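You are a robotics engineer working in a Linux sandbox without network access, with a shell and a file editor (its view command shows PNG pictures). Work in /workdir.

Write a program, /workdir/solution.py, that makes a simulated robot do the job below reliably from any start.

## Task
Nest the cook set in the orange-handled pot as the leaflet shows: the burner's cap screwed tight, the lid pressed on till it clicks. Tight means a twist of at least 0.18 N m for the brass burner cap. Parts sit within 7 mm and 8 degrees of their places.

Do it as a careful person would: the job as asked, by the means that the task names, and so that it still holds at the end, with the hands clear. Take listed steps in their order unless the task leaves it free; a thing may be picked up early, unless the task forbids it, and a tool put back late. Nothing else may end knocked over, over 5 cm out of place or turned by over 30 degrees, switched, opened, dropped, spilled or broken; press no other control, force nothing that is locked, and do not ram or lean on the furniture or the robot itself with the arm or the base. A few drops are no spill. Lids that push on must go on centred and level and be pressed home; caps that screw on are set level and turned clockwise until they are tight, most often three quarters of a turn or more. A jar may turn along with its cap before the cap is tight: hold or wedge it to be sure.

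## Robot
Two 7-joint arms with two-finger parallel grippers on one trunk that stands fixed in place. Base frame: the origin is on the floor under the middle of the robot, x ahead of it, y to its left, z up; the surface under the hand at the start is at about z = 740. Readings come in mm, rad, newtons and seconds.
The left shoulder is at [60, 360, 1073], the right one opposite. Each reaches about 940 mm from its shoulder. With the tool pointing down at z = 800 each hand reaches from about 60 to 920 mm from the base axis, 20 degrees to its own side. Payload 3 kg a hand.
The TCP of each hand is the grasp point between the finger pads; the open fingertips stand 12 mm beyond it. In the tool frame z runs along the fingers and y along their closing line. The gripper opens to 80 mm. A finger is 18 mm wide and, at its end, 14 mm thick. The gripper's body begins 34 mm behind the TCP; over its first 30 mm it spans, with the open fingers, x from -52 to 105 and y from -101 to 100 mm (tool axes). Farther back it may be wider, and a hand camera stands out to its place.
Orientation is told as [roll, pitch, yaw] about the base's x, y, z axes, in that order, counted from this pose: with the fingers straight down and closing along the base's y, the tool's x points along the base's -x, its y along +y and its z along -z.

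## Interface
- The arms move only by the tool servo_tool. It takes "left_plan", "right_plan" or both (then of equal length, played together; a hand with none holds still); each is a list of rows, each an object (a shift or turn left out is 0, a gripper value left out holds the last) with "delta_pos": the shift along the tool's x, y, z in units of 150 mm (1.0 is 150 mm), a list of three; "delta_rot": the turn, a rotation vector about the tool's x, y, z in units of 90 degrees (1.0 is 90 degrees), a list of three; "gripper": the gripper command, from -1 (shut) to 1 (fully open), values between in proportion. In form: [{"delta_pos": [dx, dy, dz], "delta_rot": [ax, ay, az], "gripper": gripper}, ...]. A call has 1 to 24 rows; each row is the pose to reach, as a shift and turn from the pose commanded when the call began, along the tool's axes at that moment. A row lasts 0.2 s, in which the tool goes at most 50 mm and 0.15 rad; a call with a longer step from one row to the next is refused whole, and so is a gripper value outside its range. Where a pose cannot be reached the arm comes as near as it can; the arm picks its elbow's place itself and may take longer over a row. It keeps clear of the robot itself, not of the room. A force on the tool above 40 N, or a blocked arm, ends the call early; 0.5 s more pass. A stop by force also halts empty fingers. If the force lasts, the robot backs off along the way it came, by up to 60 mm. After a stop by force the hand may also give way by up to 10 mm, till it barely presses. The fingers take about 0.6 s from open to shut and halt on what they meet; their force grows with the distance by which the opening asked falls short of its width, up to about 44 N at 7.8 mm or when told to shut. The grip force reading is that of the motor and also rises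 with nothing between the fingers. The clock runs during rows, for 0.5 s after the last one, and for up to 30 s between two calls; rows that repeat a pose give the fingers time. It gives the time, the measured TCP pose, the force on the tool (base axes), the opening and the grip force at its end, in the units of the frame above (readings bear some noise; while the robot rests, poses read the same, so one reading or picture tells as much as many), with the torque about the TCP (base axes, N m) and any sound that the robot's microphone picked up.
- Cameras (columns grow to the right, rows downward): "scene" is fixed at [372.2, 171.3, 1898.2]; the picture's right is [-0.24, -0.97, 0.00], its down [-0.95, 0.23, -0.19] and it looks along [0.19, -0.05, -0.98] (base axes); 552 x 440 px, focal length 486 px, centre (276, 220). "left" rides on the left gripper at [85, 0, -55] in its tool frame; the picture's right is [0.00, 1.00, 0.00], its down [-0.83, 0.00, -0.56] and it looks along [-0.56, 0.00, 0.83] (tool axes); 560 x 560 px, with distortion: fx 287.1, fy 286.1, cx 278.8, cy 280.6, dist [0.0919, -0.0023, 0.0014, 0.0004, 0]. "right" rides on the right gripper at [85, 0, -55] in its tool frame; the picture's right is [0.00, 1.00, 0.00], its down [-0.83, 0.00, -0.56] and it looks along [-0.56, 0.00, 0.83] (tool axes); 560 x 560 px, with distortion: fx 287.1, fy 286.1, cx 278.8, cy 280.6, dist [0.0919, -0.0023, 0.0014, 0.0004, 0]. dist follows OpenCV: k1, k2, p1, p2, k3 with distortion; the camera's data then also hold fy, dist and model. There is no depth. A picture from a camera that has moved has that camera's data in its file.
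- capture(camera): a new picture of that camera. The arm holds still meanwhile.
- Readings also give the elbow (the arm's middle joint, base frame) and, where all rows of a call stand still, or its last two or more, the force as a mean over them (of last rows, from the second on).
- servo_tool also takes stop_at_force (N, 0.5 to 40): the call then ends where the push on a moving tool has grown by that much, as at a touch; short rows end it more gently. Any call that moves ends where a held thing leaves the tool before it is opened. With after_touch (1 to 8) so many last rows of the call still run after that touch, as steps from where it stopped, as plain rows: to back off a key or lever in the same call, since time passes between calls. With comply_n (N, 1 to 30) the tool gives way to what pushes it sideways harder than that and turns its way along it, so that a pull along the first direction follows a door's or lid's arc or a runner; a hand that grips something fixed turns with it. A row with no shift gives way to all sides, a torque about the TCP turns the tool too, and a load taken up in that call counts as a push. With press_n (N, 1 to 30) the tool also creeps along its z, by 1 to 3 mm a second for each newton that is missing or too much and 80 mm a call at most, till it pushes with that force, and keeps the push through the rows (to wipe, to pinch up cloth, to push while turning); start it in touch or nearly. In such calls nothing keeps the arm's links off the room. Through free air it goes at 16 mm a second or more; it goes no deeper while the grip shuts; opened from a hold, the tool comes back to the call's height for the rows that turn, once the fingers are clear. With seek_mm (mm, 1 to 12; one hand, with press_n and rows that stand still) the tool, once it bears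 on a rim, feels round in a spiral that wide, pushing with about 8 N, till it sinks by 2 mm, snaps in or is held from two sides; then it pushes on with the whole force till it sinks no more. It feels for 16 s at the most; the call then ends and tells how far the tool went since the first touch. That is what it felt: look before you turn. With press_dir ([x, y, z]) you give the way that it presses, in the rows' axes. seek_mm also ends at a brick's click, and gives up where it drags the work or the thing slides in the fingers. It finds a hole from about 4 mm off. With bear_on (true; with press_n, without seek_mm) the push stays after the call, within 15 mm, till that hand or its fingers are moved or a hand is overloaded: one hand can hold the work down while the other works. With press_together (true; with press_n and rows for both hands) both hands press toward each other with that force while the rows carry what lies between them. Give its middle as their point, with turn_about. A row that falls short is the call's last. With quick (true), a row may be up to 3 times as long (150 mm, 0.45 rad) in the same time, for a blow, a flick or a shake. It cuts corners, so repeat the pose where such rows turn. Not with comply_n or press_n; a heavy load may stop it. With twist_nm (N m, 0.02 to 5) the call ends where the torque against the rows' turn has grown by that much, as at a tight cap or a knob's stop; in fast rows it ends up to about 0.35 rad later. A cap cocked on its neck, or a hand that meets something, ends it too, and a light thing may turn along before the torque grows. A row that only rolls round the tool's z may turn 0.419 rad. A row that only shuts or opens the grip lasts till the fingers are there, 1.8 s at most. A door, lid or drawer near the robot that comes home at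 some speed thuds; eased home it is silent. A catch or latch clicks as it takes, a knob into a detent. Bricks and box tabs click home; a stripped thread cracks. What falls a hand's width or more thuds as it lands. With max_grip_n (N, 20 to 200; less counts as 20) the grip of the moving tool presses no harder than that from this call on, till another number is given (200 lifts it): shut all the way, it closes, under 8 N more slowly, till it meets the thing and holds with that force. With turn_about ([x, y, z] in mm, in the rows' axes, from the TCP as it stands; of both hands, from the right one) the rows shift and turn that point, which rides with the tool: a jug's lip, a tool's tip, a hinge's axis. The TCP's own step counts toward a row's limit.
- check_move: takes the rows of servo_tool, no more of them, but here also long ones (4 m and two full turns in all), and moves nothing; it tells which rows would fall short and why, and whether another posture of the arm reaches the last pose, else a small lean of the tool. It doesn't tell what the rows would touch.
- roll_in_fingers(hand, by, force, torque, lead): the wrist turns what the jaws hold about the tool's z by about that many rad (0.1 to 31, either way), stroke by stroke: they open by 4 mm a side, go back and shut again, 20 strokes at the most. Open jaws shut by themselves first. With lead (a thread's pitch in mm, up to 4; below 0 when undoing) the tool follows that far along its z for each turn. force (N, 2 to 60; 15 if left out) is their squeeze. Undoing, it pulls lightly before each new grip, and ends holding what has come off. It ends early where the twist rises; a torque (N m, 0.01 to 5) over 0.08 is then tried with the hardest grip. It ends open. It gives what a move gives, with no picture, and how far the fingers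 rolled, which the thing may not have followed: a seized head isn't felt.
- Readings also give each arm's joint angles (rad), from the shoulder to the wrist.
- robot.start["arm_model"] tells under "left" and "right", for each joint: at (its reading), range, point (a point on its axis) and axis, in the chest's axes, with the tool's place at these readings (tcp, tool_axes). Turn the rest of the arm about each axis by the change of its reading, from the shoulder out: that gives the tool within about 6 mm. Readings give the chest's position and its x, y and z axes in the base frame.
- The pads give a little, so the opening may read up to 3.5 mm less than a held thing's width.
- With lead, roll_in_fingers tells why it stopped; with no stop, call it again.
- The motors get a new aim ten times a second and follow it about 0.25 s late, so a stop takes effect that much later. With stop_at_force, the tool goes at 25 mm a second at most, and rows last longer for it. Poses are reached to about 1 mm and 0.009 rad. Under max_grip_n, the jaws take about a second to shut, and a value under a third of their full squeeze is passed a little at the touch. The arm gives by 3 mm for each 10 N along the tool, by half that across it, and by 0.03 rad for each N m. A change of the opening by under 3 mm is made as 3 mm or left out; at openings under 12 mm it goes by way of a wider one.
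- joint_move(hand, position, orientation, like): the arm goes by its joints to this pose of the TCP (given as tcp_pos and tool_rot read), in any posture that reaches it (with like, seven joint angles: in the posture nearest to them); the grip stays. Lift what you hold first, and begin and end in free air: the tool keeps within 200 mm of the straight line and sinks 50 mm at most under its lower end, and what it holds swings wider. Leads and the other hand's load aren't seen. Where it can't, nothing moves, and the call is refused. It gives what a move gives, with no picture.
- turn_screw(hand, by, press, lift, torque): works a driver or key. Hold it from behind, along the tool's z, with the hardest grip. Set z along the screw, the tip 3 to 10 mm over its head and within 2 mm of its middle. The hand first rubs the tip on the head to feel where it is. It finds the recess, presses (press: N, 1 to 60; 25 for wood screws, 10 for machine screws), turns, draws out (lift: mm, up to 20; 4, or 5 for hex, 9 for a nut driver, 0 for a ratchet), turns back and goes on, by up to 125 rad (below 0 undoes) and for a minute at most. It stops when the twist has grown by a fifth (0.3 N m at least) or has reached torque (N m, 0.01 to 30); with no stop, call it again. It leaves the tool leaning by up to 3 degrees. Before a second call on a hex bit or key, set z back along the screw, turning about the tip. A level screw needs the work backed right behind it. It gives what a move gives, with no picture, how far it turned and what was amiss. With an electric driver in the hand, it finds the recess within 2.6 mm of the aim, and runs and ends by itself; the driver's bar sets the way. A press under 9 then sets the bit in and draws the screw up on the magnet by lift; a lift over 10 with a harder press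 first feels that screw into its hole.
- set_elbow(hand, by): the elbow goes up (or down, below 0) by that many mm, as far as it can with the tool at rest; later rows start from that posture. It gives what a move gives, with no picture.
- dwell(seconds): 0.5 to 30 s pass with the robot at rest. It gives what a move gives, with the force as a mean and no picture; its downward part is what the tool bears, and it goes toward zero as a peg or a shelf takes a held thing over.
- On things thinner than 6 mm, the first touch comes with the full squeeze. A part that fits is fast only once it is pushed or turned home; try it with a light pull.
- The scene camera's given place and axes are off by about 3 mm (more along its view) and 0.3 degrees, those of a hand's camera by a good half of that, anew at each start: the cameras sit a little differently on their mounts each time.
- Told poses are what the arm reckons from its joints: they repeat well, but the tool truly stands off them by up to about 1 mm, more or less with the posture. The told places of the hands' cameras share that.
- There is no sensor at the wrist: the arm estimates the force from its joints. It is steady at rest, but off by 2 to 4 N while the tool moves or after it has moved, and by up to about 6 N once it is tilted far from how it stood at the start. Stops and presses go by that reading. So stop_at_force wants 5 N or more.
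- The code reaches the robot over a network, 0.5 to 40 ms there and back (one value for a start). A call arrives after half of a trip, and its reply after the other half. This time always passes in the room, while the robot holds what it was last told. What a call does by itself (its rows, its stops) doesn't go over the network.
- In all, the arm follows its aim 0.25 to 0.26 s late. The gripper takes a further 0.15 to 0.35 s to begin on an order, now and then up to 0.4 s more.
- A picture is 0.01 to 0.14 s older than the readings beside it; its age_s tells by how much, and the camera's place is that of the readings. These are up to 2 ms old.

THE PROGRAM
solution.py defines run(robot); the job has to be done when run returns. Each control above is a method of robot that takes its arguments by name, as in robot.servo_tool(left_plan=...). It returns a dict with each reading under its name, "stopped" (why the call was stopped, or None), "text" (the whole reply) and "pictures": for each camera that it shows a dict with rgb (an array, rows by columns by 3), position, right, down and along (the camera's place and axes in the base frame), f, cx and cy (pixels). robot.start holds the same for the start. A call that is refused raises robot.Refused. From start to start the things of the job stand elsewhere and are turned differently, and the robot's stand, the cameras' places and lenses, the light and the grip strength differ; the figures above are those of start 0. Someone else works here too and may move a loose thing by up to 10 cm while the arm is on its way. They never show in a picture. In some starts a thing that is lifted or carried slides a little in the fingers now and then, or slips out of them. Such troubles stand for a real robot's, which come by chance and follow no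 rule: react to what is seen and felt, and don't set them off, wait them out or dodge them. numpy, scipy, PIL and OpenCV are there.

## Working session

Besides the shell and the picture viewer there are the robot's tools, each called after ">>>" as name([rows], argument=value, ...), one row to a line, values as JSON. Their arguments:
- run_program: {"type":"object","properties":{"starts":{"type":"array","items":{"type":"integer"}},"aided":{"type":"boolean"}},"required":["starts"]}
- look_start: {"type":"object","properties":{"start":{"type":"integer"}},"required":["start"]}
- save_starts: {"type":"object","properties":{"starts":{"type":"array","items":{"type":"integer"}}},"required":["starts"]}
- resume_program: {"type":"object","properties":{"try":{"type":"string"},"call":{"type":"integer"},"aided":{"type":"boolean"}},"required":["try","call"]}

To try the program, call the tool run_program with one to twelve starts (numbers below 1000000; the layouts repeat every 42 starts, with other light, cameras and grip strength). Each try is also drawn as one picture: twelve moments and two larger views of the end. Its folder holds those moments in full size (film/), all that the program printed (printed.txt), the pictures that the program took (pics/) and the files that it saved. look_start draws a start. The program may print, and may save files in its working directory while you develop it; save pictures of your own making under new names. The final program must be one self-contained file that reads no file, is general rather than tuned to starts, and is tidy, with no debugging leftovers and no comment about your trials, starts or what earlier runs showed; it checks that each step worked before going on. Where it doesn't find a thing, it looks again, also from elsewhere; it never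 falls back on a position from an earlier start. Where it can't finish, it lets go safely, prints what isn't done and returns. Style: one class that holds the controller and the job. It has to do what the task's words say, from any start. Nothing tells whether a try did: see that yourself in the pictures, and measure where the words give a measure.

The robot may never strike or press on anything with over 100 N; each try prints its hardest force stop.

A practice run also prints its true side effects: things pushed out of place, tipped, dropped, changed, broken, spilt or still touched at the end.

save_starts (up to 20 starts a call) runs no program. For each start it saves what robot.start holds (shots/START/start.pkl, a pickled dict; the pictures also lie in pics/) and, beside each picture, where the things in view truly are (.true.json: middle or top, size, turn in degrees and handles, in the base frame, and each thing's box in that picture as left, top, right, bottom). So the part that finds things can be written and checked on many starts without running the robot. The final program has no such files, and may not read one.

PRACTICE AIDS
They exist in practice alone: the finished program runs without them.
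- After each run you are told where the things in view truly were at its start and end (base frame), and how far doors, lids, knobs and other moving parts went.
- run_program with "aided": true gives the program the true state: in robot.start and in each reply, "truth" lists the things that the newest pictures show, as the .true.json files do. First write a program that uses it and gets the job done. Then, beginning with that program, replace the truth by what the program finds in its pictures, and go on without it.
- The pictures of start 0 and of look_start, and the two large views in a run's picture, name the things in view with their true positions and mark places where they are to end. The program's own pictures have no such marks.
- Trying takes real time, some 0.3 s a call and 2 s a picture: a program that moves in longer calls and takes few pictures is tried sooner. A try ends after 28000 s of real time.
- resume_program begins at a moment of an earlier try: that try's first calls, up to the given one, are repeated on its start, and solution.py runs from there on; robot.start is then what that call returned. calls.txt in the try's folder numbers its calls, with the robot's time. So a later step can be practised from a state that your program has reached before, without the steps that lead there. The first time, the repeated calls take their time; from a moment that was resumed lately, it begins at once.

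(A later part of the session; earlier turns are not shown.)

>>> run_program(starts=[1,3,6,15,17,26], aided=true)

```text
start 1: the program ran to its end; ended at 983 s after 503 calls; force stops 0; side effects: none; picture: runs/026_start1/film.png
truly, at the start (base frame, mm): orange-handled pot middle [622.0, 63.0, 795.0], turned -95.0 degrees; bright inner pot middle [569.0, 250.0, 790.0], turned 165.0 degrees; green camp bowl middle [606.0, -124.0, 786.0], turned 59.0 degrees; orange camp bowl middle [818.0, 385.0, 782.0], turned -114.0 degrees; brass spirit burner middle [813.0, 105.0, 774.0], turned -51.0 degrees; black simmer ring middle [806.0, 215.0, 761.0], turned 147.0 degrees; red windshield middle [555.0, 438.0, 777.0], turned 125.0 degrees; brass burner cap middle [815.0, -165.0, 761.0], turned -89.0 degrees; cook set lid middle [733.0, -381.0, 769.0], turned -53.0 degrees
truly, at the end (base frame, mm): orange-handled pot middle [621.0, 64.0, 795.0], turned -95.0 degrees; bright inner pot middle [623.0, 62.0, 793.0], turned 149.0 degrees; green camp bowl middle [623.0, 64.0, 793.0], turned 63.0 degrees; orange camp bowl middle [626.0, 64.0, 793.0], turned -154.0 degrees; brass spirit burner middle [626.0, 63.0, 790.0], turned -55.0 degrees; black simmer ring middle [627.0, 63.0, 809.0], turned 134.0 degrees; red windshield middle [627.0, 63.0, 795.0], turned 93.0 degrees; brass burner cap middle [626.0, 63.0, 807.0], turned -163.0 degrees; cook set lid middle [625.0, 63.0, 843.0], turned -5.0 degrees; green hiking shorts middle [579.0, -642.0, 773.0], its own corners (two of the hem, then the upper outer ends) [[532.0, -632.0, 741.0], [537.0, -749.0, 741.0], [646.0, -764.0, 745.0], [672.0, -615.0, 743.0]], the middle of its top edge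 [601.0, -719.0, 741.0], 19% lying open
.8 sc 0.77 gap 1.9 err [ 1.5 -0.6  0.1] T1
[409 810s]  nest pot(0.0,0.0|0.88) ora(1.5,1.2|0.91) 
[412 817s]  release over aim [ 0.4 -0.5 22.4] F [ 0.5  2.2 -1.2] gap 1.9 grip 42.7
[416 822s] SEAT windshield True sc 0.90 err [ 2.5 -0.3  0. ] T0
[418 823s]  nest inn(-1.7,-0.5|0.95) gre(-1.3,0.8|0.91) ora(1.8,0.6|0.94) win(2.4,-0.3|0.90) rin(1.9,0.4|0.89) TRUE inn(-2,-1) gre(-2,1) ora(1,1) bur(1,0) cap(1,0) rin(2,0) win(2,0)
[418 823s] GRIP lid right yaw 0.53 side 1 slant 0.00 True 0.5
[421 832s]  locate lid [ 733.4 -381.2  755. ] t0.0 off 0.6 sc 0.86 err [ 0.4 -0.2  0. ] T0
[423 833s]  locate lid [ 733.4 -381.1  755. ] t0.0 off 0.1 sc 0.86 err [ 0.4 -0.1  0. ] T0
[429 846s]  load lid was [ 0.4  0.2 25.9] t0.1 now [ 1.4 -0.  27.1] t0.6 sc 0.65 gap 22.9 err [ 0.1 -1.6 -0.4] T0
[429 846s]  nest pot(0.0,0.0|0.55) 
[436 858s]   press 22.0 [628.6  62.8 858.5] -> [ 0.  -0.1 -0.1] F [ 1.2 -0.2 19.8]
[438 860s]   press 27.0 [628.6  62.7 858.4] -> [-0.2 -0.2  0. ] F [ 2.4 -0.8 25.8]
[440 863s]   press 32.0 [628.4  62.5 858.4] -> [-0.3  0.  -0.2] F [ 1.6 -0.6 31.8]
Trouble: the lid did not click
Trouble: the right hand fell short of its aim (None)
[444 868s]  load lid was [ 1.4 -0.  27.1] t0.6 now [-0.5 -0.4 27. ] t3.0 sc 0.78 gap 22.9 err [ 0.6 -1.1 -1.2] T2
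[444 868s]  spot [742. -68. 755.] from [628.1  62.1 862.8]
[448 879s]  release over aim [ 113.8 -130.   -76. ] F [ 0.8 -1.4  1.6] gap 22.9 grip 43.1
[472 922s]  locate pot [623.9  61.8 755. ] t0.0 off 3.1 sc 0.85 err [-1.6 -0.9  0. ] T0
[478 932s] survey {'pot': '[623.9  61.8 755. ] t0.0', 'lid': '[742.  -68.2 755. ] t0.0'}
[478 932s] GRIP lid right yaw 1.57 side 1 slant 0.00 True 0.4
[482 946s]  locate lid [742.1 -68.9 755. ] t0.0 off 0.6 sc 0.77 err [ 1.1 -1.9  0. ] T0
[484 947s]  locate lid [741.9 -68.1 755. ] t0.0 off 0.8 sc 0.81 err [ 0.9 -1.1  0. ] T0
[490 958s]  load lid was [ 0.2  0.2 25.7] t0.2 now [ 0.2 -0.3 26.2] t0.7 sc 0.78 gap 22.9 err [ 0.3 -0.8 -0.6] T0
[490 958s]  nest pot(0.0,0.0|0.64) 
   [496] stop:  | heard snap 
[497 970s]   press 22.0 [625.   63.  855.6] -> [ 0.  -0.2 -1.2] F [ 3.   0.8 19.9]
[498 972s]  release over aim [-0.3  0.1 -1.8] F [-0.4 -1.8  8.3] gap 22.9 grip 43.3
[502 977s]  locate pot [627.8  63.  755. ] t0.0 off 2.7 sc 0.29 err [ 3.4 -0.7  0. ] T0
[502 977s] SEAT lid True sc 0.84 err [ 0.2 -0.2  1. ] T0
The set is nested, the cap tight and the lid home.
TRUE inn(-1,-2) gre(-1,0) ora(2,0) bur(2,-1) cap(2,-1) rin(3,-1) win(3,-1) lid(1,-1)
END calls 503 pics 124 clock 983 cpu 113

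start 3: the program ran to its end; ended at 844 s after 434 calls; force stops 0; side effects: none; picture: runs/026_start3/film.png
truly, at the start (base frame, mm): orange-handled pot middle [735.0, 26.0, 795.0], turned -90.0 degrees; bright inner pot middle [639.0, 207.0, 790.0], turned -78.0 degrees; green camp bowl middle [700.0, -150.0, 786.0], turned -124.0 degrees; orange camp bowl middle [831.0, 440.0, 782.0], turned 26.0 degrees; brass spirit burner middle [840.0, 223.0, 774.0], turned 10.0 degrees; black simmer ring middle [883.0, 104.0, 761.0], turned -116.0 degrees; red windshield middle [625.0, 455.0, 774.0], turned 117.0 degrees; brass burner cap middle [872.0, -92.0, 761.0], turned 104.0 degrees; cook set lid middle [819.0, -378.0, 769.0], turned 95.0 degrees; cook set board middle [768.0, 26.0, 747.0], turned -90.0 degrees
truly, at the end (base frame, mm): orange-handled pot middle [695.0, 10.0, 795.0], turned -87.0 degrees; bright inner pot middle [696.0, 11.0, 793.0], turned -89.0 degrees; green camp bowl middle [697.0, 11.0, 793.0], turned -120.0 degrees; orange camp bowl middle [696.0, 10.0, 793.0], turned -16.0 degrees; brass spirit burner middle [695.0, 10.0, 790.0], turned 160.0 degrees; black simmer ring middle [695.0, 11.0, 809.0], turned 149.0 degrees; red windshield middle [696.0, 9.0, 795.0], turned 75.0 degrees; brass burner cap middle [695.0, 10.0, 807.0], turned -154.0 degrees; cook set lid middle [698.0, 10.0, 843.0], turned 97.0 degrees; green hiking shorts middle [629.0, -642.0, 773.0], its own corners (two of the hem, then the upper outer ends) [[582.0, -632.0, 741.0], [587.0, -749.0, 741.0], [696.0, -764.0, 745.0], [722.0, -615.0, 743.0]], the middle of its top edge [651.0, -719.0, 741.0], 19% lying open
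6) rin(3.7,-1.1|0.93) TRUE inn(-0,-0) gre(1,1) ora(2,1) bur(3,1) cap(3,1) rin(4,-0)
[364 728s]  NUDGE orange bowl
[372 738s]  locate pot [696.3   9.9 755. ] t0.0 off 2.2 sc 0.78 err [-1.2 -1.3  0. ] T0
[372 738s]  nest inn(0.5,1.1|0.95) gre(1.9,1.0|0.94) ora(1.4,1.7|0.95) rin(3.0,0.5|0.93) TRUE inn(-0,-0) gre(1,1) ora(1,1) bur(2,1) cap(2,1) rin(2,-0)
[372 738s]  NUDGE orange bowl
[380 749s]  nest inn(-0.1,-0.5|0.95) gre(1.5,-0.4|0.95) ora(0.0,-1.8|0.95) rin(1.4,-2.9|0.94) TRUE inn(-0,-0) gre(1,1) ora(-0,-1) bur(1,-1) cap(1,-1) rin(1,-2)
[380 749s]  SLIDE ring
[391 764s]  nest inn(0.0,-0.4|0.95) gre(1.7,-0.3|0.96) ora(0.2,-1.6|0.95) rin(-1.2,-0.3|0.94) TRUE inn(-0,-0) gre(1,1) ora(-0,-1) bur(-1,-0) cap(-1,-0) rin(-2,1)
[391 764s] GRIP windshield left yaw -0.56 side -1 slant 0.00 True 0.3
[393 769s]  locate windshield [627.9 450.9 750.3] t11.6 off 3.8 sc 0.89 err [-0.4 -0.6 -0.2] T13
[395 771s]  locate windshield [628.  450.8 750.9] t12.1 off 0.7 sc 0.89 err [-0.4 -0.5  0.4] T13
[401 783s]  load windshield was [ 0.1 45.7 50.5] t0.1 now [-0.8 44.1 50. ] t0.7 sc 0.75 gap 2.1 err [-1.2 -0.7  1.8] T1
[401 783s]  nest pot(0.0,0.0|0.73) ora(0.0,-0.2|0.95) 
[404 790s]  release over aim [-0.4 -0.4 20.7] F [ 0.   0.7 -0.1] gap 2.1 grip 34.5
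[408 794s] SEAT windshield True sc 0.92 err [-0.  -1.3  0. ] T0
[410 796s]  locate pot [696.8  11.3 755. ] t0.0 off 1.9 sc 0.87 err [-0.7  0.2  0. ] T0
[410 796s]  nest inn(-0.2,-0.5|0.95) gre(1.2,-0.6|0.96) ora(-0.3,-1.9|0.96) win(0.0,-2.7|0.91) rin(-1.6,-0.5|0.92) TRUE inn(-0,-0) gre(1,1) ora(-0,-1) bur(-1,-0) cap(-1,-0) rin(-2,1) win(-0,-1)
[410 796s] GRIP lid right yaw 0.68 side 1 slant 0.00 True 0.4
[413 806s]  locate lid [ 820.8 -378.2  755. ] t0.0 off 2.6 sc 0.85 err [ 1.8 -0.2  0. ] T0
[415 807s]  locate lid [ 821.  -378.4  755. ] t0.0 off 0.4 sc 0.90 err [ 2.  -0.4  0. ] T0
[421 819s]  load lid was [-0.  -0.1 26.7] t0.3 now [-0.1 -0.6 26.1] t0.6 sc 0.74 gap 22.8 err [1.2 0.6 0.2] T0
[421 819s]  nest pot(0.0,0.0|0.60) 
   [427] stop:  | heard snap 
[428 832s]   press 22.0 [698.7  11.3 856.5] -> [-0.4 -0.5 -1.1] F [ 5.5  3.4 21.3]
[429 834s]  release over aim [-0.6 -0.6 -0.7] F [2.6 0.9 7.3] gap 22.8 grip 33.4
[433 839s]  locate pot [703.6  11.5 755. ] t0.0 off 4.3 sc 0.33 err [5.1 1.3 0. ] T0
[433 839s] SEAT lid True sc 0.86 err [1.2 0.1 1. ] T0
The set is nested, the cap tight and the lid home.
TRUE inn(-2,1) gre(-1,1) ora(-2,-0) bur(-3,-0) cap(-3,-0) rin(-3,1) win(-2,-1) lid(-0,-0)
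END calls 434 pics 89 clock 844 cpu 85

start 6: the program ran to its end; ended at 875 s after 471 calls; force stops 0; side effects: none; picture: runs/026_start6/film.png
truly, at the start (base frame, mm): orange-handled pot middle [568.0, -21.0, 795.0], turned 88.0 degrees; bright inner pot middle [601.0, 192.0, 790.0], turned -165.0 degrees; green camp bowl middle [581.0, -184.0, 786.0], turned 1.0 degrees; orange camp bowl middle [739.0, 444.0, 779.0], turned -51.0 degrees; brass spirit burner middle [830.0, -84.0, 774.0], turned -122.0 degrees; black simmer ring middle [810.0, 174.0, 761.0], turned -95.0 degrees; red windshield middle [574.0, 425.0, 773.0], turned 180.0 degrees; brass burner cap middle [843.0, 92.0, 761.0], turned -104.0 degrees; cook set lid middle [772.0, -253.0, 769.0], turned -102.0 degrees; cook set board middle [715.0, -10.0, 747.0], turned -89.0 degrees
truly, at the end (base frame, mm): orange-handled pot middle [600.0, -14.0, 795.0], turned 86.0 degrees; cook set lid middle [597.0, -13.0, 843.0], turned -33.0 degrees; green hiking shorts middle [579.0, -693.0, 773.0], its own corners (two of the hem, then the upper outer ends) [[531.0, -683.0, 741.0], [537.0, -800.0, 741.0], [646.0, -814.0, 745.0], [672.0, -665.0, 743.0]], the middle of its top edge [600.0, -769.0, 741.0], 19% lying open
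hing left the tool; the commanded pose is now the measured one | heard None 
Trouble: the lid slipped out of the fingers
[360 672s]  locate pot [597.5 -15.2 755. ] t0.0 off 1.6 sc 0.81 err [ 1.  -2.5  0. ] T0
[366 682s] survey {'pot': '[597.5 -15.2 755. ] t0.0', 'lid': '[ 768.6 -250.4  755. ] t0.0'}
[366 682s] GRIP lid right yaw 0.86 side 1 slant 0.00 True 0.4
[368 689s]  locate lid [ 768.6 -248.6  755. ] t0.0 off 1.7 sc 0.83 err [1.6 0.4 0. ] T0
[370 690s]  locate lid [ 768.5 -248.7  755. ] t0.0 off 0.1 sc 0.83 err [1.5 0.3 0. ] T0
[376 702s]  load lid was [-0.4 -0.1 25.5] t0.3 now [-0.4 -0.1 25.5] t0.3 sc 0.38 gap 22.7 None
Trouble: the lid sits badly in the fingers
[377 702s]  load lid was [-0.4 -0.1 25.5] t0.3 now [-0.4 -0.1 25.5] t0.3 sc 0.38 gap 22.7 None
[377 702s]  spot [630. 156. 755.] from [616.1  17.7 863.5]
[380 712s]  release over aim [ 77.  177.  -37.4] F [1.2 0.3 2.6] gap 22.7 grip 41.1
[404 753s]  locate pot [598.2 -14.4 755. ] t0.0 off 1.5 sc 0.88 err [ 1.7 -1.6  0. ] T0
[410 763s] survey {'pot': '[598.2 -14.4 755. ] t0.0', 'lid': '[629.8 154.3 755. ] t0.0'}
[410 763s] GRIP lid left yaw -1.21 side 1 slant 0.00 True 0.4
[414 776s]  locate lid [628.7 154.6 755. ] t0.0 off 1.1 sc 0.80 err [-1.3 -0.4  0. ] T0
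[416 777s]  locate lid [628.9 154.6 755. ] t0.0 off 0.3 sc 0.78 err [-1.1 -0.4  0. ] T0
   [420] stop: stopped in row 6 (left hand): the held thing left the tool; the commanded pose is now the measured one | heard None 
Trouble: the lid slipped out of the fingers
[440 817s]  locate pot [598.3 -14.4 755. ] t0.0 off 1.6 sc 0.85 err [ 1.8 -1.6  0. ] T0
[446 827s] survey {'pot': '[598.3 -14.4 755. ] t0.0', 'lid': '[630.6 154.7 755. ] t0.0'}
[446 827s] GRIP lid left yaw -1.21 side 1 slant 0.00 True 0.4
[450 839s]  locate lid [630.3 155.2 755. ] t0.0 off 0.5 sc 0.80 err [-0.7  0.2  0. ] T0
[452 840s]  locate lid [630.4 155.2 755. ] t0.0 off 0.1 sc 0.79 err [-0.6  0.2  0. ] T0
[458 851s]  load lid was [ 0.1  0.6 25.5] t0.0 now [ 0.8 -2.  26.6] t0.5 sc 0.69 gap 23.0 err [-2.2  0.6 -1.3] T0
[458 851s]  nest pot(0.0,0.0|0.54) 
   [464] stop:  | heard snap 
[465 864s]   press 22.0 [596.5 -13.5 855.2] -> [ 0.3  0.3 -0.9] F [ 2.5 -3.9 19. ]
[466 866s]  release over aim [-0.2  0.7 -2.3] F [-0.7 -2.4  7.8] gap 23.0 grip 41.4
[470 870s] SEAT lid True sc 0.88 err [-1.7 -0.6  1. ] T0
The set is nested, the cap tight and the lid home.
TRUE inn(-2,1) gre(-2,1) ora(0,-0) bur(0,-0) cap(0,-0) rin(0,-0) win(2,-2) lid(0,1)
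END calls 471 pics 121 clock 876 cpu 81

start 15: the program ran to its end; ended at 376 s after 175 calls; force stops 0; side effects: none; picture: runs/026_start15/film.png
truly, at the start (base frame, mm): orange-handled pot middle [686.0, 22.0, 795.0], turned -89.0 degrees; bright inner pot middle [660.0, 212.0, 790.0], turned -89.0 degrees; green camp bowl middle [561.0, -143.0, 783.0], turned -103.0 degrees; orange camp bowl middle [835.0, 355.0, 782.0], turned -115.0 degrees; brass spirit burner middle [818.0, 21.0, 774.0], turned -121.0 degrees; black simmer ring middle [835.0, 226.0, 761.0], turned -106.0 degrees; red windshield middle [613.0, 444.0, 779.0], turned -59.0 degrees; brass burner cap middle [848.0, -156.0, 761.0], turned -179.0 degrees; cook set lid middle [775.0, -383.0, 769.0], turned 52.0 degrees; cook set board middle [720.0, 23.0, 747.0], turned -89.0 degrees
truly, at the end (base frame, mm): orange-handled pot middle [651.0, 24.0, 795.0], turned -83.0 degrees; bright inner pot middle [698.0, 57.0, 870.0], turned -86.0 degrees; green camp bowl middle [561.0, -143.0, 783.0], turned -103.0 degrees; orange camp bowl middle [835.0, 355.0, 782.0], turned -115.0 degrees; brass spirit burner middle [818.0, 21.0, 774.0], turned -121.0 degrees; black simmer ring middle [835.0, 226.0, 761.0], turned -106.0 degrees; red windshield middle [613.0, 444.0, 779.0], turned -59.0 degrees; brass burner cap middle [848.0, -156.0, 761.0], turned -179.0 degrees; cook set lid middle [775.0, -383.0, 769.0], turned 52.0 degrees; green hiking shorts middle [579.0, -643.0, 773.0], its own corners (two of the hem, then the upper outer ends) [[531.0, -633.0, 741.0], [537.0, -750.0, 741.0], [646.0, -764.0, 745.0], [672.0, -615.0, 743.0]], the middle of its top edge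 [600.0, -719.0, 741.0], 19% lying open
45.9 -159.7  755. ] t0.0', 'ring': '[833.8 224.2 755. ] t0.0', 'windshield': '[610.9 440.2 755. ] t0.0', 'lid': '[ 772.7 -386.2  755. ] t0.0'}
[21 59s]  hindrance 5.9
[21 59s] GRIP pot left yaw -1.36 side -1 slant 0.00 True 0.4
[23 65s]  locate pot [690.3  23.2 755. ] t0.0 off 3.5 sc 0.68 err [0.8 1.1 0. ] T0
   [29] stop: stopped in row 5 (left hand): the held thing left the tool; the commanded pose is now the measured one | heard None 
Trouble: the pot slipped out of the fingers
[46 99s] survey {'inner pot': '[659.6 210.3 755. ] t0.0', 'green bowl': '[ 567.8 -146.1  751.1] t13.8', 'orange bowl': '[829.9 351.8 755. ] t0.0', 'burner': '[817.1  18.8 755. ] t0.0', 'cap': '[ 846.  -159.7  755. ] t0.0', 'ring': '[833.5 224.  755. ] t0.0', 'windshield': '[611.3 439.9 755. ] t0.0', 'lid': '[ 772.5 -386.2  755. ] t0.0', 'pot': '[682.7  21.1 755. ] t0.0'}
[49 130s]  locate pot [681.1  21.1 755. ] t0.0 off 1.6 sc 0.52 err [-3.4 -2.1  0. ] T0
[49 130s]  hindrance 6.0
[49 130s] GRIP pot left yaw -1.36 side -1 slant 0.00 True 0.3
[51 135s]  locate pot [685.   23.6 755. ] t0.0 off 4.6 sc 0.70 err [0.5 0.4 0. ] T0
[58 145s]  load pot was [ 0.3 73.4 81.5] t0.0 now [ 1.9 73.7 82. ] t0.2 sc 0.52 gap 2.8 err [1.4 2.9 1.6] T2
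[58 145s]  spot [654.  28. 755.] from [684.9  26.  861.6]
[61 158s]  release over aim [584.3   5.4 839.9] F [ 0.1  0.1 -0.8] gap 2.8 grip 22.1
[67 167s]  locate pot [652.5  23.4 755. ] t0.0 off 4.8 sc 0.64 err [-2.  -1.1  0. ] T0
[73 176s] calib left [-0.7 -0.4 -1.8] [0.6 0.1 0. ] [653.4  23.5 755. ] t0.0 err [-1.  -0.9  0. ] T0
[83 198s] calib right [-0.7  0.7  0.5] [-0.  -0.4 -0.2] [653.2  23.9 755. ] t0.0 err [-1.3 -0.5  0. ] T0
[83 198s] GRIP inner pot left yaw -1.11 side -1 slant 0.00 True 0.3
[87 209s]  locate inner pot [661.  211.5 755. ] t0.0 off 1.7 sc 0.69 err [ 1.  -0.5 -0.5] T0
[89 211s]  locate inner pot [661.  211.5 755. ] t0.0 off 0.0 sc 0.71 err [ 1.  -0.5 -0.5] T0
   [94] stop: stopped in row 8 (left hand): the held thing left the tool; the commanded pose is now the measured one | heard None 
Trouble: the inner pot slipped out of the fingers
Trouble: the pot is not where it was
Trouble: the pot is not where it was
Trouble: the pot is not where it was
Trouble: the pot is not where it was
Giving up: the pot is not where it was
Not done: tighten the cap, nest the inner pot, nest the green bowl, nest the orange bowl, nest the burner, nest the cap, nest the ring, nest the windshield, nest the lid
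TRUE 
END calls 175 pics 70 clock 376 cpu 85

start 17: the program ran to its end; ended at 718 s after 395 calls; force stops 0; side effects: none; picture: runs/026_start17/film.png
truly, at the start (base frame, mm): orange-handled pot middle [592.0, 124.0, 795.0], turned 94.0 degrees; bright inner pot middle [673.0, 294.0, 790.0], turned -90.0 degrees; green camp bowl middle [649.0, -91.0, 786.0], turned 82.0 degrees; orange camp bowl middle [868.0, 423.0, 782.0], turned -37.0 degrees; brass spirit burner middle [828.0, -16.0, 774.0], turned -146.0 degrees; black simmer ring middle [850.0, 233.0, 761.0], turned -89.0 degrees; red windshield middle [648.0, 512.0, 779.0], turned 71.0 degrees; brass burner cap middle [750.0, 81.0, 761.0], turned -166.0 degrees; cook set lid middle [737.0, -347.0, 767.0], turned -112.0 degrees; cook set board middle [728.0, 104.0, 747.0], turned -90.0 degrees
truly, at the end (base frame, mm): orange-handled pot middle [618.0, 126.0, 795.0], turned 101.0 degrees; bright inner pot middle [615.0, 127.0, 793.0], turned -105.0 degrees; green camp bowl middle [616.0, 127.0, 793.0], turned 90.0 degrees; orange camp bowl middle [616.0, 125.0, 793.0], turned -72.0 degrees; brass spirit burner middle [615.0, 124.0, 790.0], turned -43.0 degrees; black simmer ring middle [614.0, 124.0, 809.0], turned -104.0 degrees; red windshield middle [614.0, 126.0, 795.0], turned 35.0 degrees; brass burner cap middle [615.0, 124.0, 807.0], turned -146.0 degrees; cook set lid middle [615.0, 125.0, 843.0], turned 2.0 degrees; green hiking shorts middle [579.0, -593.0, 773.0], its own corners (two of the hem, then the upper outer ends) [[531.0, -583.0, 741.0], [537.0, -700.0, 741.0], [646.0, -714.0, 745.0], [672.0, -565.0, 743.0]], the middle of its top edge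 [600.0, -669.0, 741.0], 19% lying open
0 True 0.4
[322 596s]  locate ring [807.2 235.2 755. ] t0.0 off 1.5 sc 0.86 err [ 1.2 -0.8  0. ] T0
[324 598s]  locate ring [807.1 235.3 755. ] t0.0 off 0.2 sc 0.84 err [ 1.1 -0.7  0. ] T0
[330 609s]  load ring was [ 0.8 -0.4 15.9] t0.2 now [ 1.3  0.7 14.8] t0.3 sc 0.76 gap 60.8 err [ 1.4 -0.3  0.2] T0
[330 609s]  nest pot(0.0,0.0|0.81) cap(2.0,-0.4|0.80) 
[333 616s]  release over aim [ 0.4 -0.6  1. ] F [-0.9 -1.1 -0.2] gap 60.8 grip 26.7
[338 621s] SEAT ring True sc 0.93 err [ 1.6 -0.4  0. ] T0
[340 623s]  nest inn(0.8,2.0|0.96) gre(1.7,2.0|0.95) ora(1.7,-0.1|0.95) rin(2.2,-1.4|0.93) TRUE inn(1,3) gre(1,3) ora(1,1) bur(2,-1) cap(2,-1) rin(2,-1)
[340 623s]  SLIDE ring
[351 637s]  nest inn(0.8,2.0|0.96) gre(1.6,2.0|0.95) ora(1.8,-0.1|0.95) rin(0.2,-0.6|0.93) TRUE inn(1,3) gre(1,3) ora(1,1) bur(1,-0) cap(1,-0) rin(0,-0)
[351 637s] GRIP windshield left yaw -0.61 side -1 slant 0.00 True 0.3
[353 641s]  locate windshield [649.8 511.1 755. ] t0.0 off 2.6 sc 0.87 err [ 1.8 -0.9  0. ] T0
[355 643s]  locate windshield [649.8 511.2 755. ] t0.0 off 0.1 sc 0.87 err [ 1.8 -0.8  0. ] T0
[361 655s]  load windshield was [ 0.3 45.4 49.9] t0.2 now [-2.4 46.3 49.9] t0.1 sc 0.72 gap 2.2 err [ 2.4 -1.6 -0.1] T0
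[361 655s]  nest pot(0.0,0.0|0.87) ora(1.5,0.3|0.93) 
[364 663s]  release over aim [ 0.5  0.6 21.2] F [-0.4 -0.4 -1.8] gap 2.2 grip 26.9
[368 668s] SEAT windshield True sc 0.93 err [ 1.5 -1.8  0. ] T0
[370 669s]  nest inn(0.8,2.0|0.95) gre(1.6,2.1|0.95) ora(1.8,-0.1|0.96) win(0.5,0.3|0.93) rin(0.2,-0.6|0.91) TRUE inn(1,3) gre(1,3) ora(1,1) bur(1,-0) cap(1,-0) rin(0,-0) win(0,2)
[370 669s] GRIP lid right yaw -1.39 side 1 slant 0.00 True 0.6
[373 678s]  locate lid [ 735.8 -344.1  752.2] t10.9 off 2.7 sc 0.91 err [-1.2  0.3 -1.1] T11
[375 679s]  locate lid [ 735.7 -343.9  752.2] t11.0 off 0.3 sc 0.91 err [-1.3  0.5 -1. ] T11
[381 692s]  load lid was [-0.4 -0.1 26.4] t0.1 now [-0.6 -0.9 26. ] t0.3 sc 0.81 gap 23.0 err [ 0.1 -0.2 -1.2] T0
[381 692s]  nest pot(0.0,0.0|0.64) 
   [387] stop:  | heard snap 
[388 705s]   press 22.0 [613.7 125.5 855.2] -> [ 0.  -0.1 -2.2] F [ 2.4  2.2 18.6]
[389 707s]  release over aim [-0.5 -0.1 -3. ] F [-0.5  0.8  7. ] gap 23.0 grip 26.9
[393 712s]  locate pot [618.5 126.8 755. ] t0.0 off 3.8 sc 0.35 err [3.9 1.5 0. ] T0
[393 712s] SEAT lid True sc 0.88 err [0.  0.1 1. ] T0
The set is nested, the cap tight and the lid home.
TRUE inn(0,2) gre(1,2) ora(1,-0) bur(0,-1) cap(0,-1) rin(-1,-1) win(-1,1) lid(0,-0)
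END calls 395 pics 75 clock 718 cpu 49

start 26: the program ran to its end; ended at 623 s after 329 calls; force stops 0; side effects: none; picture: runs/026_start26/film.png
truly, at the start (base frame, mm): orange-handled pot middle [685.0, 40.0, 795.0], turned -90.0 degrees; bright inner pot middle [604.0, 256.0, 790.0], turned -52.0 degrees; green camp bowl middle [635.0, -192.0, 786.0], turned 87.0 degrees; orange camp bowl middle [808.0, 424.0, 782.0], turned 83.0 degrees; brass spirit burner middle [811.0, 75.0, 774.0], turned 12.0 degrees; black simmer ring middle [837.0, 239.0, 761.0], turned 138.0 degrees; red windshield middle [554.0, 433.0, 776.0], turned 134.0 degrees; brass burner cap middle [795.0, -180.0, 761.0], turned -150.0 degrees; cook set lid middle [652.0, -349.0, 769.0], turned 2.0 degrees; cook set board middle [718.0, 40.0, 747.0], turned -90.0 degrees
truly, at the end (base frame, mm): orange-handled pot middle [659.0, 34.0, 795.0], turned -87.0 degrees; bright inner pot middle [663.0, 35.0, 793.0], turned -66.0 degrees; green camp bowl middle [661.0, 35.0, 793.0], turned 97.0 degrees; orange camp bowl middle [664.0, 36.0, 793.0], turned 44.0 degrees; brass spirit burner middle [664.0, 35.0, 790.0], turned -114.0 degrees; black simmer ring middle [663.0, 35.0, 809.0], turned 114.0 degrees; red windshield middle [665.0, 34.0, 795.0], turned 103.0 degrees; brass burner cap middle [664.0, 35.0, 807.0], turned -178.0 degrees; cook set lid middle [662.0, 34.0, 843.0], turned 5.0 degrees; green hiking shorts middle [579.0, -642.0, 773.0], its own corners (two of the hem, then the upper outer ends) [[532.0, -632.0, 741.0], [537.0, -749.0, 741.0], [646.0, -764.0, 745.0], [672.0, -615.0, 743.0]], the middle of its top edge [601.0, -719.0, 741.0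], 19% lying open
1) gre(-1,1) ora(1,2) bur(2,-0) cap(2,-0)
[253 492s] CAPTURN 882.0
[253 492s] GRIP ring left yaw -0.56 side 1 slant 0.00 True 1.4
[257 505s]  locate ring [837.7 240.4 755. ] t0.0 off 0.8 sc 0.73 err [0.7 1.4 0. ] T0
[259 506s]  locate ring [837.7 240.5 755. ] t0.0 off 0.1 sc 0.75 err [0.7 1.5 0. ] T0
[265 517s]  load ring was [ 0.3  0.5 15.8] t0.1 now [ 1.1  1.5 15.2] t0.2 sc 0.82 gap 60.4 err [1.1 1.5 0.2] T1
[265 517s]  nest pot(0.0,0.0|0.81) cap(0.8,0.8|0.80) 
[268 525s]  release over aim [0.9 0.3 0.7] F [0.1 0.3 3.2] gap 60.4 grip 23.6
[273 530s] SEAT ring True sc 0.93 err [0.4 0.3 0. ] T0
[275 532s]  nest inn(0.4,0.0|0.95) gre(-1.4,-0.0|0.93) ora(1.5,1.0|0.94) rin(2.2,0.0|0.92) TRUE inn(1,1) gre(-1,1) ora(2,2) bur(3,-0) cap(3,-0) rin(3,1)
[275 532s]  SLIDE ring
[286 545s]  nest inn(0.3,-0.0|0.95) gre(-1.5,-0.1|0.92) ora(1.5,0.8|0.95) rin(0.9,0.0|0.93) TRUE inn(1,1) gre(-1,1) ora(2,2) bur(2,1) cap(2,1) rin(1,1)
[286 545s] GRIP windshield left yaw -0.72 side -1 slant 0.00 True 0.3
[288 550s]  locate windshield [559.6 434.8 751.8] t14.3 off 4.9 sc 0.89 err [ 0.7  1.5 -0.9] T16
[290 552s]  locate windshield [560.2 434.4 752.4] t15.2 off 1.0 sc 0.90 err [ 0.9  1.3 -0.5] T16
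[296 564s]  load windshield was [ 0.3 45.3 50.9] t0.4 now [ 0.3 45.6 49.7] t0.5 sc 0.81 gap 2.3 err [0.3 1.1 0.8] T1
[296 564s]  nest pot(0.0,0.0|0.78) ora(1.3,0.7|0.94) 
[299 572s]  release over aim [ 0.3 -0.5 21.5] F [0.1 0.7 1.9] gap 2.3 grip 22.6
[303 576s] SEAT windshield True sc 0.92 err [ 0.9 -0.2  0. ] T0
[305 577s]  nest inn(0.0,-0.1|0.95) gre(-1.8,-0.2|0.95) ora(1.2,0.7|0.96) win(2.7,-1.3|0.92) rin(0.8,-0.1|0.93) TRUE inn(1,1) gre(-1,1) ora(2,2) bur(2,1) cap(2,1) rin(2,1) win(3,-0)
[305 577s] GRIP lid right yaw 0.73 side 1 slant 0.00 True 0.4
[308 586s]  locate lid [ 653.5 -348.2  755. ] t0.0 off 2.7 sc 0.84 err [1.5 0.8 0. ] T0
[310 587s]  locate lid [ 653.9 -348.3  755. ] t0.0 off 0.4 sc 0.86 err [1.9 0.7 0. ] T0
[316 599s]  load lid was [-0.   0.1 25.4] t0.2 now [ 0.6 -1.8 27. ] t0.6 sc 0.63 gap 23.2 err [ 1.7 -0.6 -1.4] T0
[316 599s]  nest pot(0.0,0.0|0.50) 
   [322] stop:  | heard snap 
[323 612s]   press 22.0 [663.7  35.7 855.3] -> [-0.6 -0.6 -4.5] F [ 0.7  0.8 15. ]
[324 613s]  release over aim [-1.  -1.2 -6.2] F [0.4 0.2 4.5] gap 23.2 grip 22.8
[328 618s] SEAT lid True sc 0.65 err [ 0.5 -0.3  1. ] T0
The set is nested, the cap tight and the lid home.
TRUE inn(1,1) gre(-1,1) ora(2,2) bur(2,1) cap(2,1) rin(1,1) win(3,-0) lid(-0,-0)
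END calls 329 pics 68 clock 623 cpu 47
```

```bash
cd /workdir; for s in 1 3 6 17 26; do echo == $s; grep -E "Trouble|stop:|stroke|CAPTURN|hindr|spot|slant -?0\.[1-9]" runs/026_start$s/printed.txt | cut -c1-170; done; ls runs/026_start15/ runs/026_start15/pics | tr '\n' ' '; sed -n 88,100p runs/026_start15/calls.txt | cut -c1-250
```

```text
== 1
Trouble: the views of the pot do not agree
[127 269s] GRIP burner left yaw -0.73 side 1 slant -0.15 False 1.6
[136 282s]  spot [782. 124. 755.] from [814.  106.7 865.9]
[191 390s]   stroke ['0.9', '0.7', '0.6'] [627.2  60.3 818.2] F [1.5 0.2 8.1]
[204 422s]   stroke ['0.7', '0.5', '0.8'] [627.2  59.9 816. ] F [ 1.1 -1.   7.7]
[216 452s]   stroke ['0.6', '0.5', '0.8'] [626.9  59.7 814.3] F [-0.6 -2.   6.3]
Trouble: the fingers did not get round the cap
Trouble: the fingers did not get round the cap
Trouble: the fingers did not get round the cap
Trouble: the fingers did not get round the cap
[318 671s]   stroke ['0.4', '0.1'] [627.8  59.9 815.2] F [-1.6  1.   9.6]
[331 700s]   stroke ['0.4', 'False@16N', 'False@18N', 'True@17N'] [627.5  60.9 816.2] F [-1.5  3.  -0.2]
[379 761s] CAPTURN 795.0
Trouble: the lid did not click
Trouble: the right hand fell short of its aim (None)
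[444 868s]  spot [742. -68. 755.] from [628.1  62.1 862.8]
   [496] stop:  | heard snap 
== 3
[21 60s]  hindrance 3.8
[30 75s]  spot [694.  12. 755.] from [733.3  25.5 861.7]
Trouble: the views of the pot do not agree
[158 324s] GRIP burner left yaw -0.89 side 1 slant -0.15 False 1.6
[167 338s]  spot [806. 220. 755.] from [839.6 221.9 866.8]
[193 380s] GRIP cap right yaw 3.15 side 1 slant 0.60 False 2.1
[204 404s]  spot [ 782. -124.  755.] from [870.2 -90.5 876.8]
[241 486s]   stroke ['0.4', '0.5', '0.7'] [697.5  12.6 818.6] F [1.8 1.9 8.3]
[254 518s]   stroke ['0.5', '0.6', '0.7'] [696.4  11.9 817. ] F [ 0.  -0.7  9.5]
[267 549s]   stroke ['0.6', '0.5', '0.5'] [696.4  11.6 815.2] F [0.3 0.3 5.9]
[278 574s]   stroke ['0.3'] [696.3  10.6 816.2] F [ 1.  -0.4 11.8]
[290 598s]   stroke ['-0.0', 'False@18N', 'False@18N', 'True@19N'] [695.9  10.7 816. ] F [0.7 0.9 2.1]
[322 642s] CAPTURN 883.0
[322 642s] GRIP ring left yaw -3.13 side 1 slant 0.60 False 2.2
[335 669s]  spot [790. 156. 755.] from [882.1 101.6 879.1]
   [427] stop:  | heard snap 
== 6
[29 66s]  spot [598. -12. 755.] from [565.1 -15.5 861.5]
[117 228s] GRIP burner right yaw 0.90 side 1 slant -0.30 False 1.7
[127 249s]  spot [ 774. -100.  755.] from [831.6 -83.7 868.9]
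[161 302s] GRIP cap left yaw -0.59 side 1 slant -0.30 False 1.8
[171 322s]  spot [774. 100. 755.] from [840.8  91.1 868.4]
[205 387s]   stroke ['0.2', '0.5', '0.5'] [596.7 -15.2 819.9] F [-0.6 -0.6  8.8]
[217 418s]   stroke ['0.5', '0.5', '0.5'] [596.9 -15.2 817.6] F [0.  0.1 9. ]
[230 449s]   stroke ['0.5', '0.4', '0.5'] [596.1 -15.  816.1] F [-0.5 -0.4  8.1]
[240 473s]   stroke ['0.2'] [596.1 -13.8 815.8] F [-1.5  0.   8.3]
[251 494s]   stroke ['0.2', 'False@17N', 'True@17N'] [596.3 -14.  816.4] F [-1.1  0.3  3.4]
[257 500s] CAPTURN 882.0
Trouble: the fingers did not get round the ring
   [340] stop: stopped in row 7 (right hand): the held thing left the tool; the commanded pose is now the measured one | heard None 
Trouble: the lid slipped out of the fingers
Trouble: the lid sits badly in the fingers
[377 702s]  spot [630. 156. 755.] from [616.1  17.7 863.5]
   [420] stop: stopped in row 6 (left hand): the held thing left the tool; the commanded pose is now the measured one | heard None 
Trouble: the lid slipped out of the fingers
   [464] stop:  | heard snap 
== 17
[30 71s]  spot [614. 124. 755.] from [588.2 123.3 863.5]
[126 241s] GRIP burner right yaw 0.98 side 1 slant -0.45 False 1.9
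[136 261s]  spot [750. -44. 755.] from [827.5 -15.1 871.3]
[225 411s]   stroke ['0.9', '0.5', '0.8'] [615.7 123.1 818.7] F [ 0.3 -2.1  6.6]
[237 442s]   stroke ['0.8', '0.4', '0.6'] [614.8 123.1 816.4] F [-0.8 -0.6  7.6]
[249 471s]   stroke ['0.6', '0.4', '0.6'] [614.4 122.9 815.3] F [-1.2 -1.1  5.1]
[261 499s]   stroke ['1.3', '0.1'] [614.4 122.4 814.8] F [ 1.4 -2.4  8.9]
[273 525s]   stroke ['0.3', 'False@20N', 'True@18N'] [614.1 122.6 814.8] F [-0.5 -0.3  0.9]
[305 566s] CAPTURN 885.0
[305 566s] GRIP ring left yaw -0.26 side 1 slant -0.15 False 1.6
[314 580s]  spot [806. 236. 755.] from [850.1 232.4 867.7]
   [387] stop:  | heard snap 
== 26
[21 54s]  hindrance 3.1
[30 68s]  spot [662.  36. 755.] from [688.5  44.5 860.9]
[138 257s] GRIP burner left yaw -3.34 side 1 slant 0.15 False 1.8
[147 272s]  spot [782. 148. 755.] from [809.2  74.5 866.2]
[202 377s]   stroke ['0.5', '0.8', '0.6'] [665.   36.9 819.5] F [0.9 0.8 5.6]
[214 407s]   stroke ['0.6', '0.5', '0.5'] [664.5  36.3 817.7] F [-0.1 -1.3  3.5]
[226 437s]   stroke ['0.8', '0.7', '0.5'] [664.5  35.5 816.1] F [ 1.6 -1.8  4.3]
[237 464s]   stroke ['0.4', '0.3'] [664.5  35.2 815.1] F [ 0.1 -1.8  6.8]
[248 487s]   stroke ['2.5', 'True@13N'] [663.1  35.2 812.2] F [ 0.1 -1.5  2.1]
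[253 492s] CAPTURN 882.0
   [322] stop:  | heard snap 
runs/026_start15/: calls.txt film film.png log.json pics printed.txt solution.py  runs/026_start15/pics: 000_left.json 000_left.png 000_right.json 000_right.png 000_scene.json 000_scene.png 003_left.json 003_left.png 006_left.json 006_left.png 008_left.json 008_left.png 011_left.json 011_left.png 015_right.json 015_right.png 017_right.json 017_right.png 020_right.json 020_right.png 022_right.json 022_right.png 026_left.json 026_left.png 029_left.json 029_left.png 031_left.json 031_left.png 039_left.json 039_left.png 041_left.json 041_left.png 044_left.json 044_left.png 046_left.json 046_left.png 050_right.json 050_right.png 052_right.json 052_right.png 055_right.json 055_right.png 057_right.json 057_right.png 061_left.json 061_left.png 064_left.json 064_left.png 066_left.json 066_left.png 072_left.json 072_left.png 081_left.json 081_left.png 083_left.json 083_left.png 086_left.json 086_left.png 088_left.json 088_left.png 090_left.json 090_left.png 095_right.json 095_right.png 098_right.json 098_right.png 100_right.json 100_right.png 102_right.json 102_right.png 107_left.json 107_left.png 109_left.json 109_left.png 117_left.json 117_left.png 120_left.json 120_left.png 122_left.json 122_left.png 124_left.json 124_left.png 127_right.json 127_right.png 130_right.json 130_right.png 132_right.json 132_right.png 134_right.json 134_right.png 138_left.json 138_left.png 140_left.json 140_left.png 142_left.json 142_left.png 145_left.json 145_left.png 147_left.json 147_left.png 150_right.json 150_right.png 152_right.json 152_right.png 154_right.json 154_right.png 157_right.json 157_right.png 160_left.json 160_left.png 163_left.json 163_left.png 165_left.json 165_left.png 167_left.json 167_left.png 169_left.json 169_left.png 172_right.json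 172_right.png 174_right.json 174_right.png 177_right.json 177_right.png 179_right.json 179_right.png 182_left.json 182_left.png 185_left.json 185_left.png 187_left.json 187_left.png 189_left.json 189_left.png 191_left.json 191_left.png 194_right.json 194_right.png 196_right.json 196_right.png 199_right.json 199_right.png 201_right.json 201_right.png 204_left.json 204_left.png 88 210.8 s servo_tool
89 210.8 s capture
90 212.7 s servo_tool
91 215.0 s servo_tool
92 216.3 s servo_tool
93 218.7 s servo_tool
94 220.6 s servo_tool
95 225.0 s servo_tool
96 225.0 s capture
97 227.2 s servo_tool
98 227.2 s capture
99 230.4 s servo_tool
100 230.5 s capture
```

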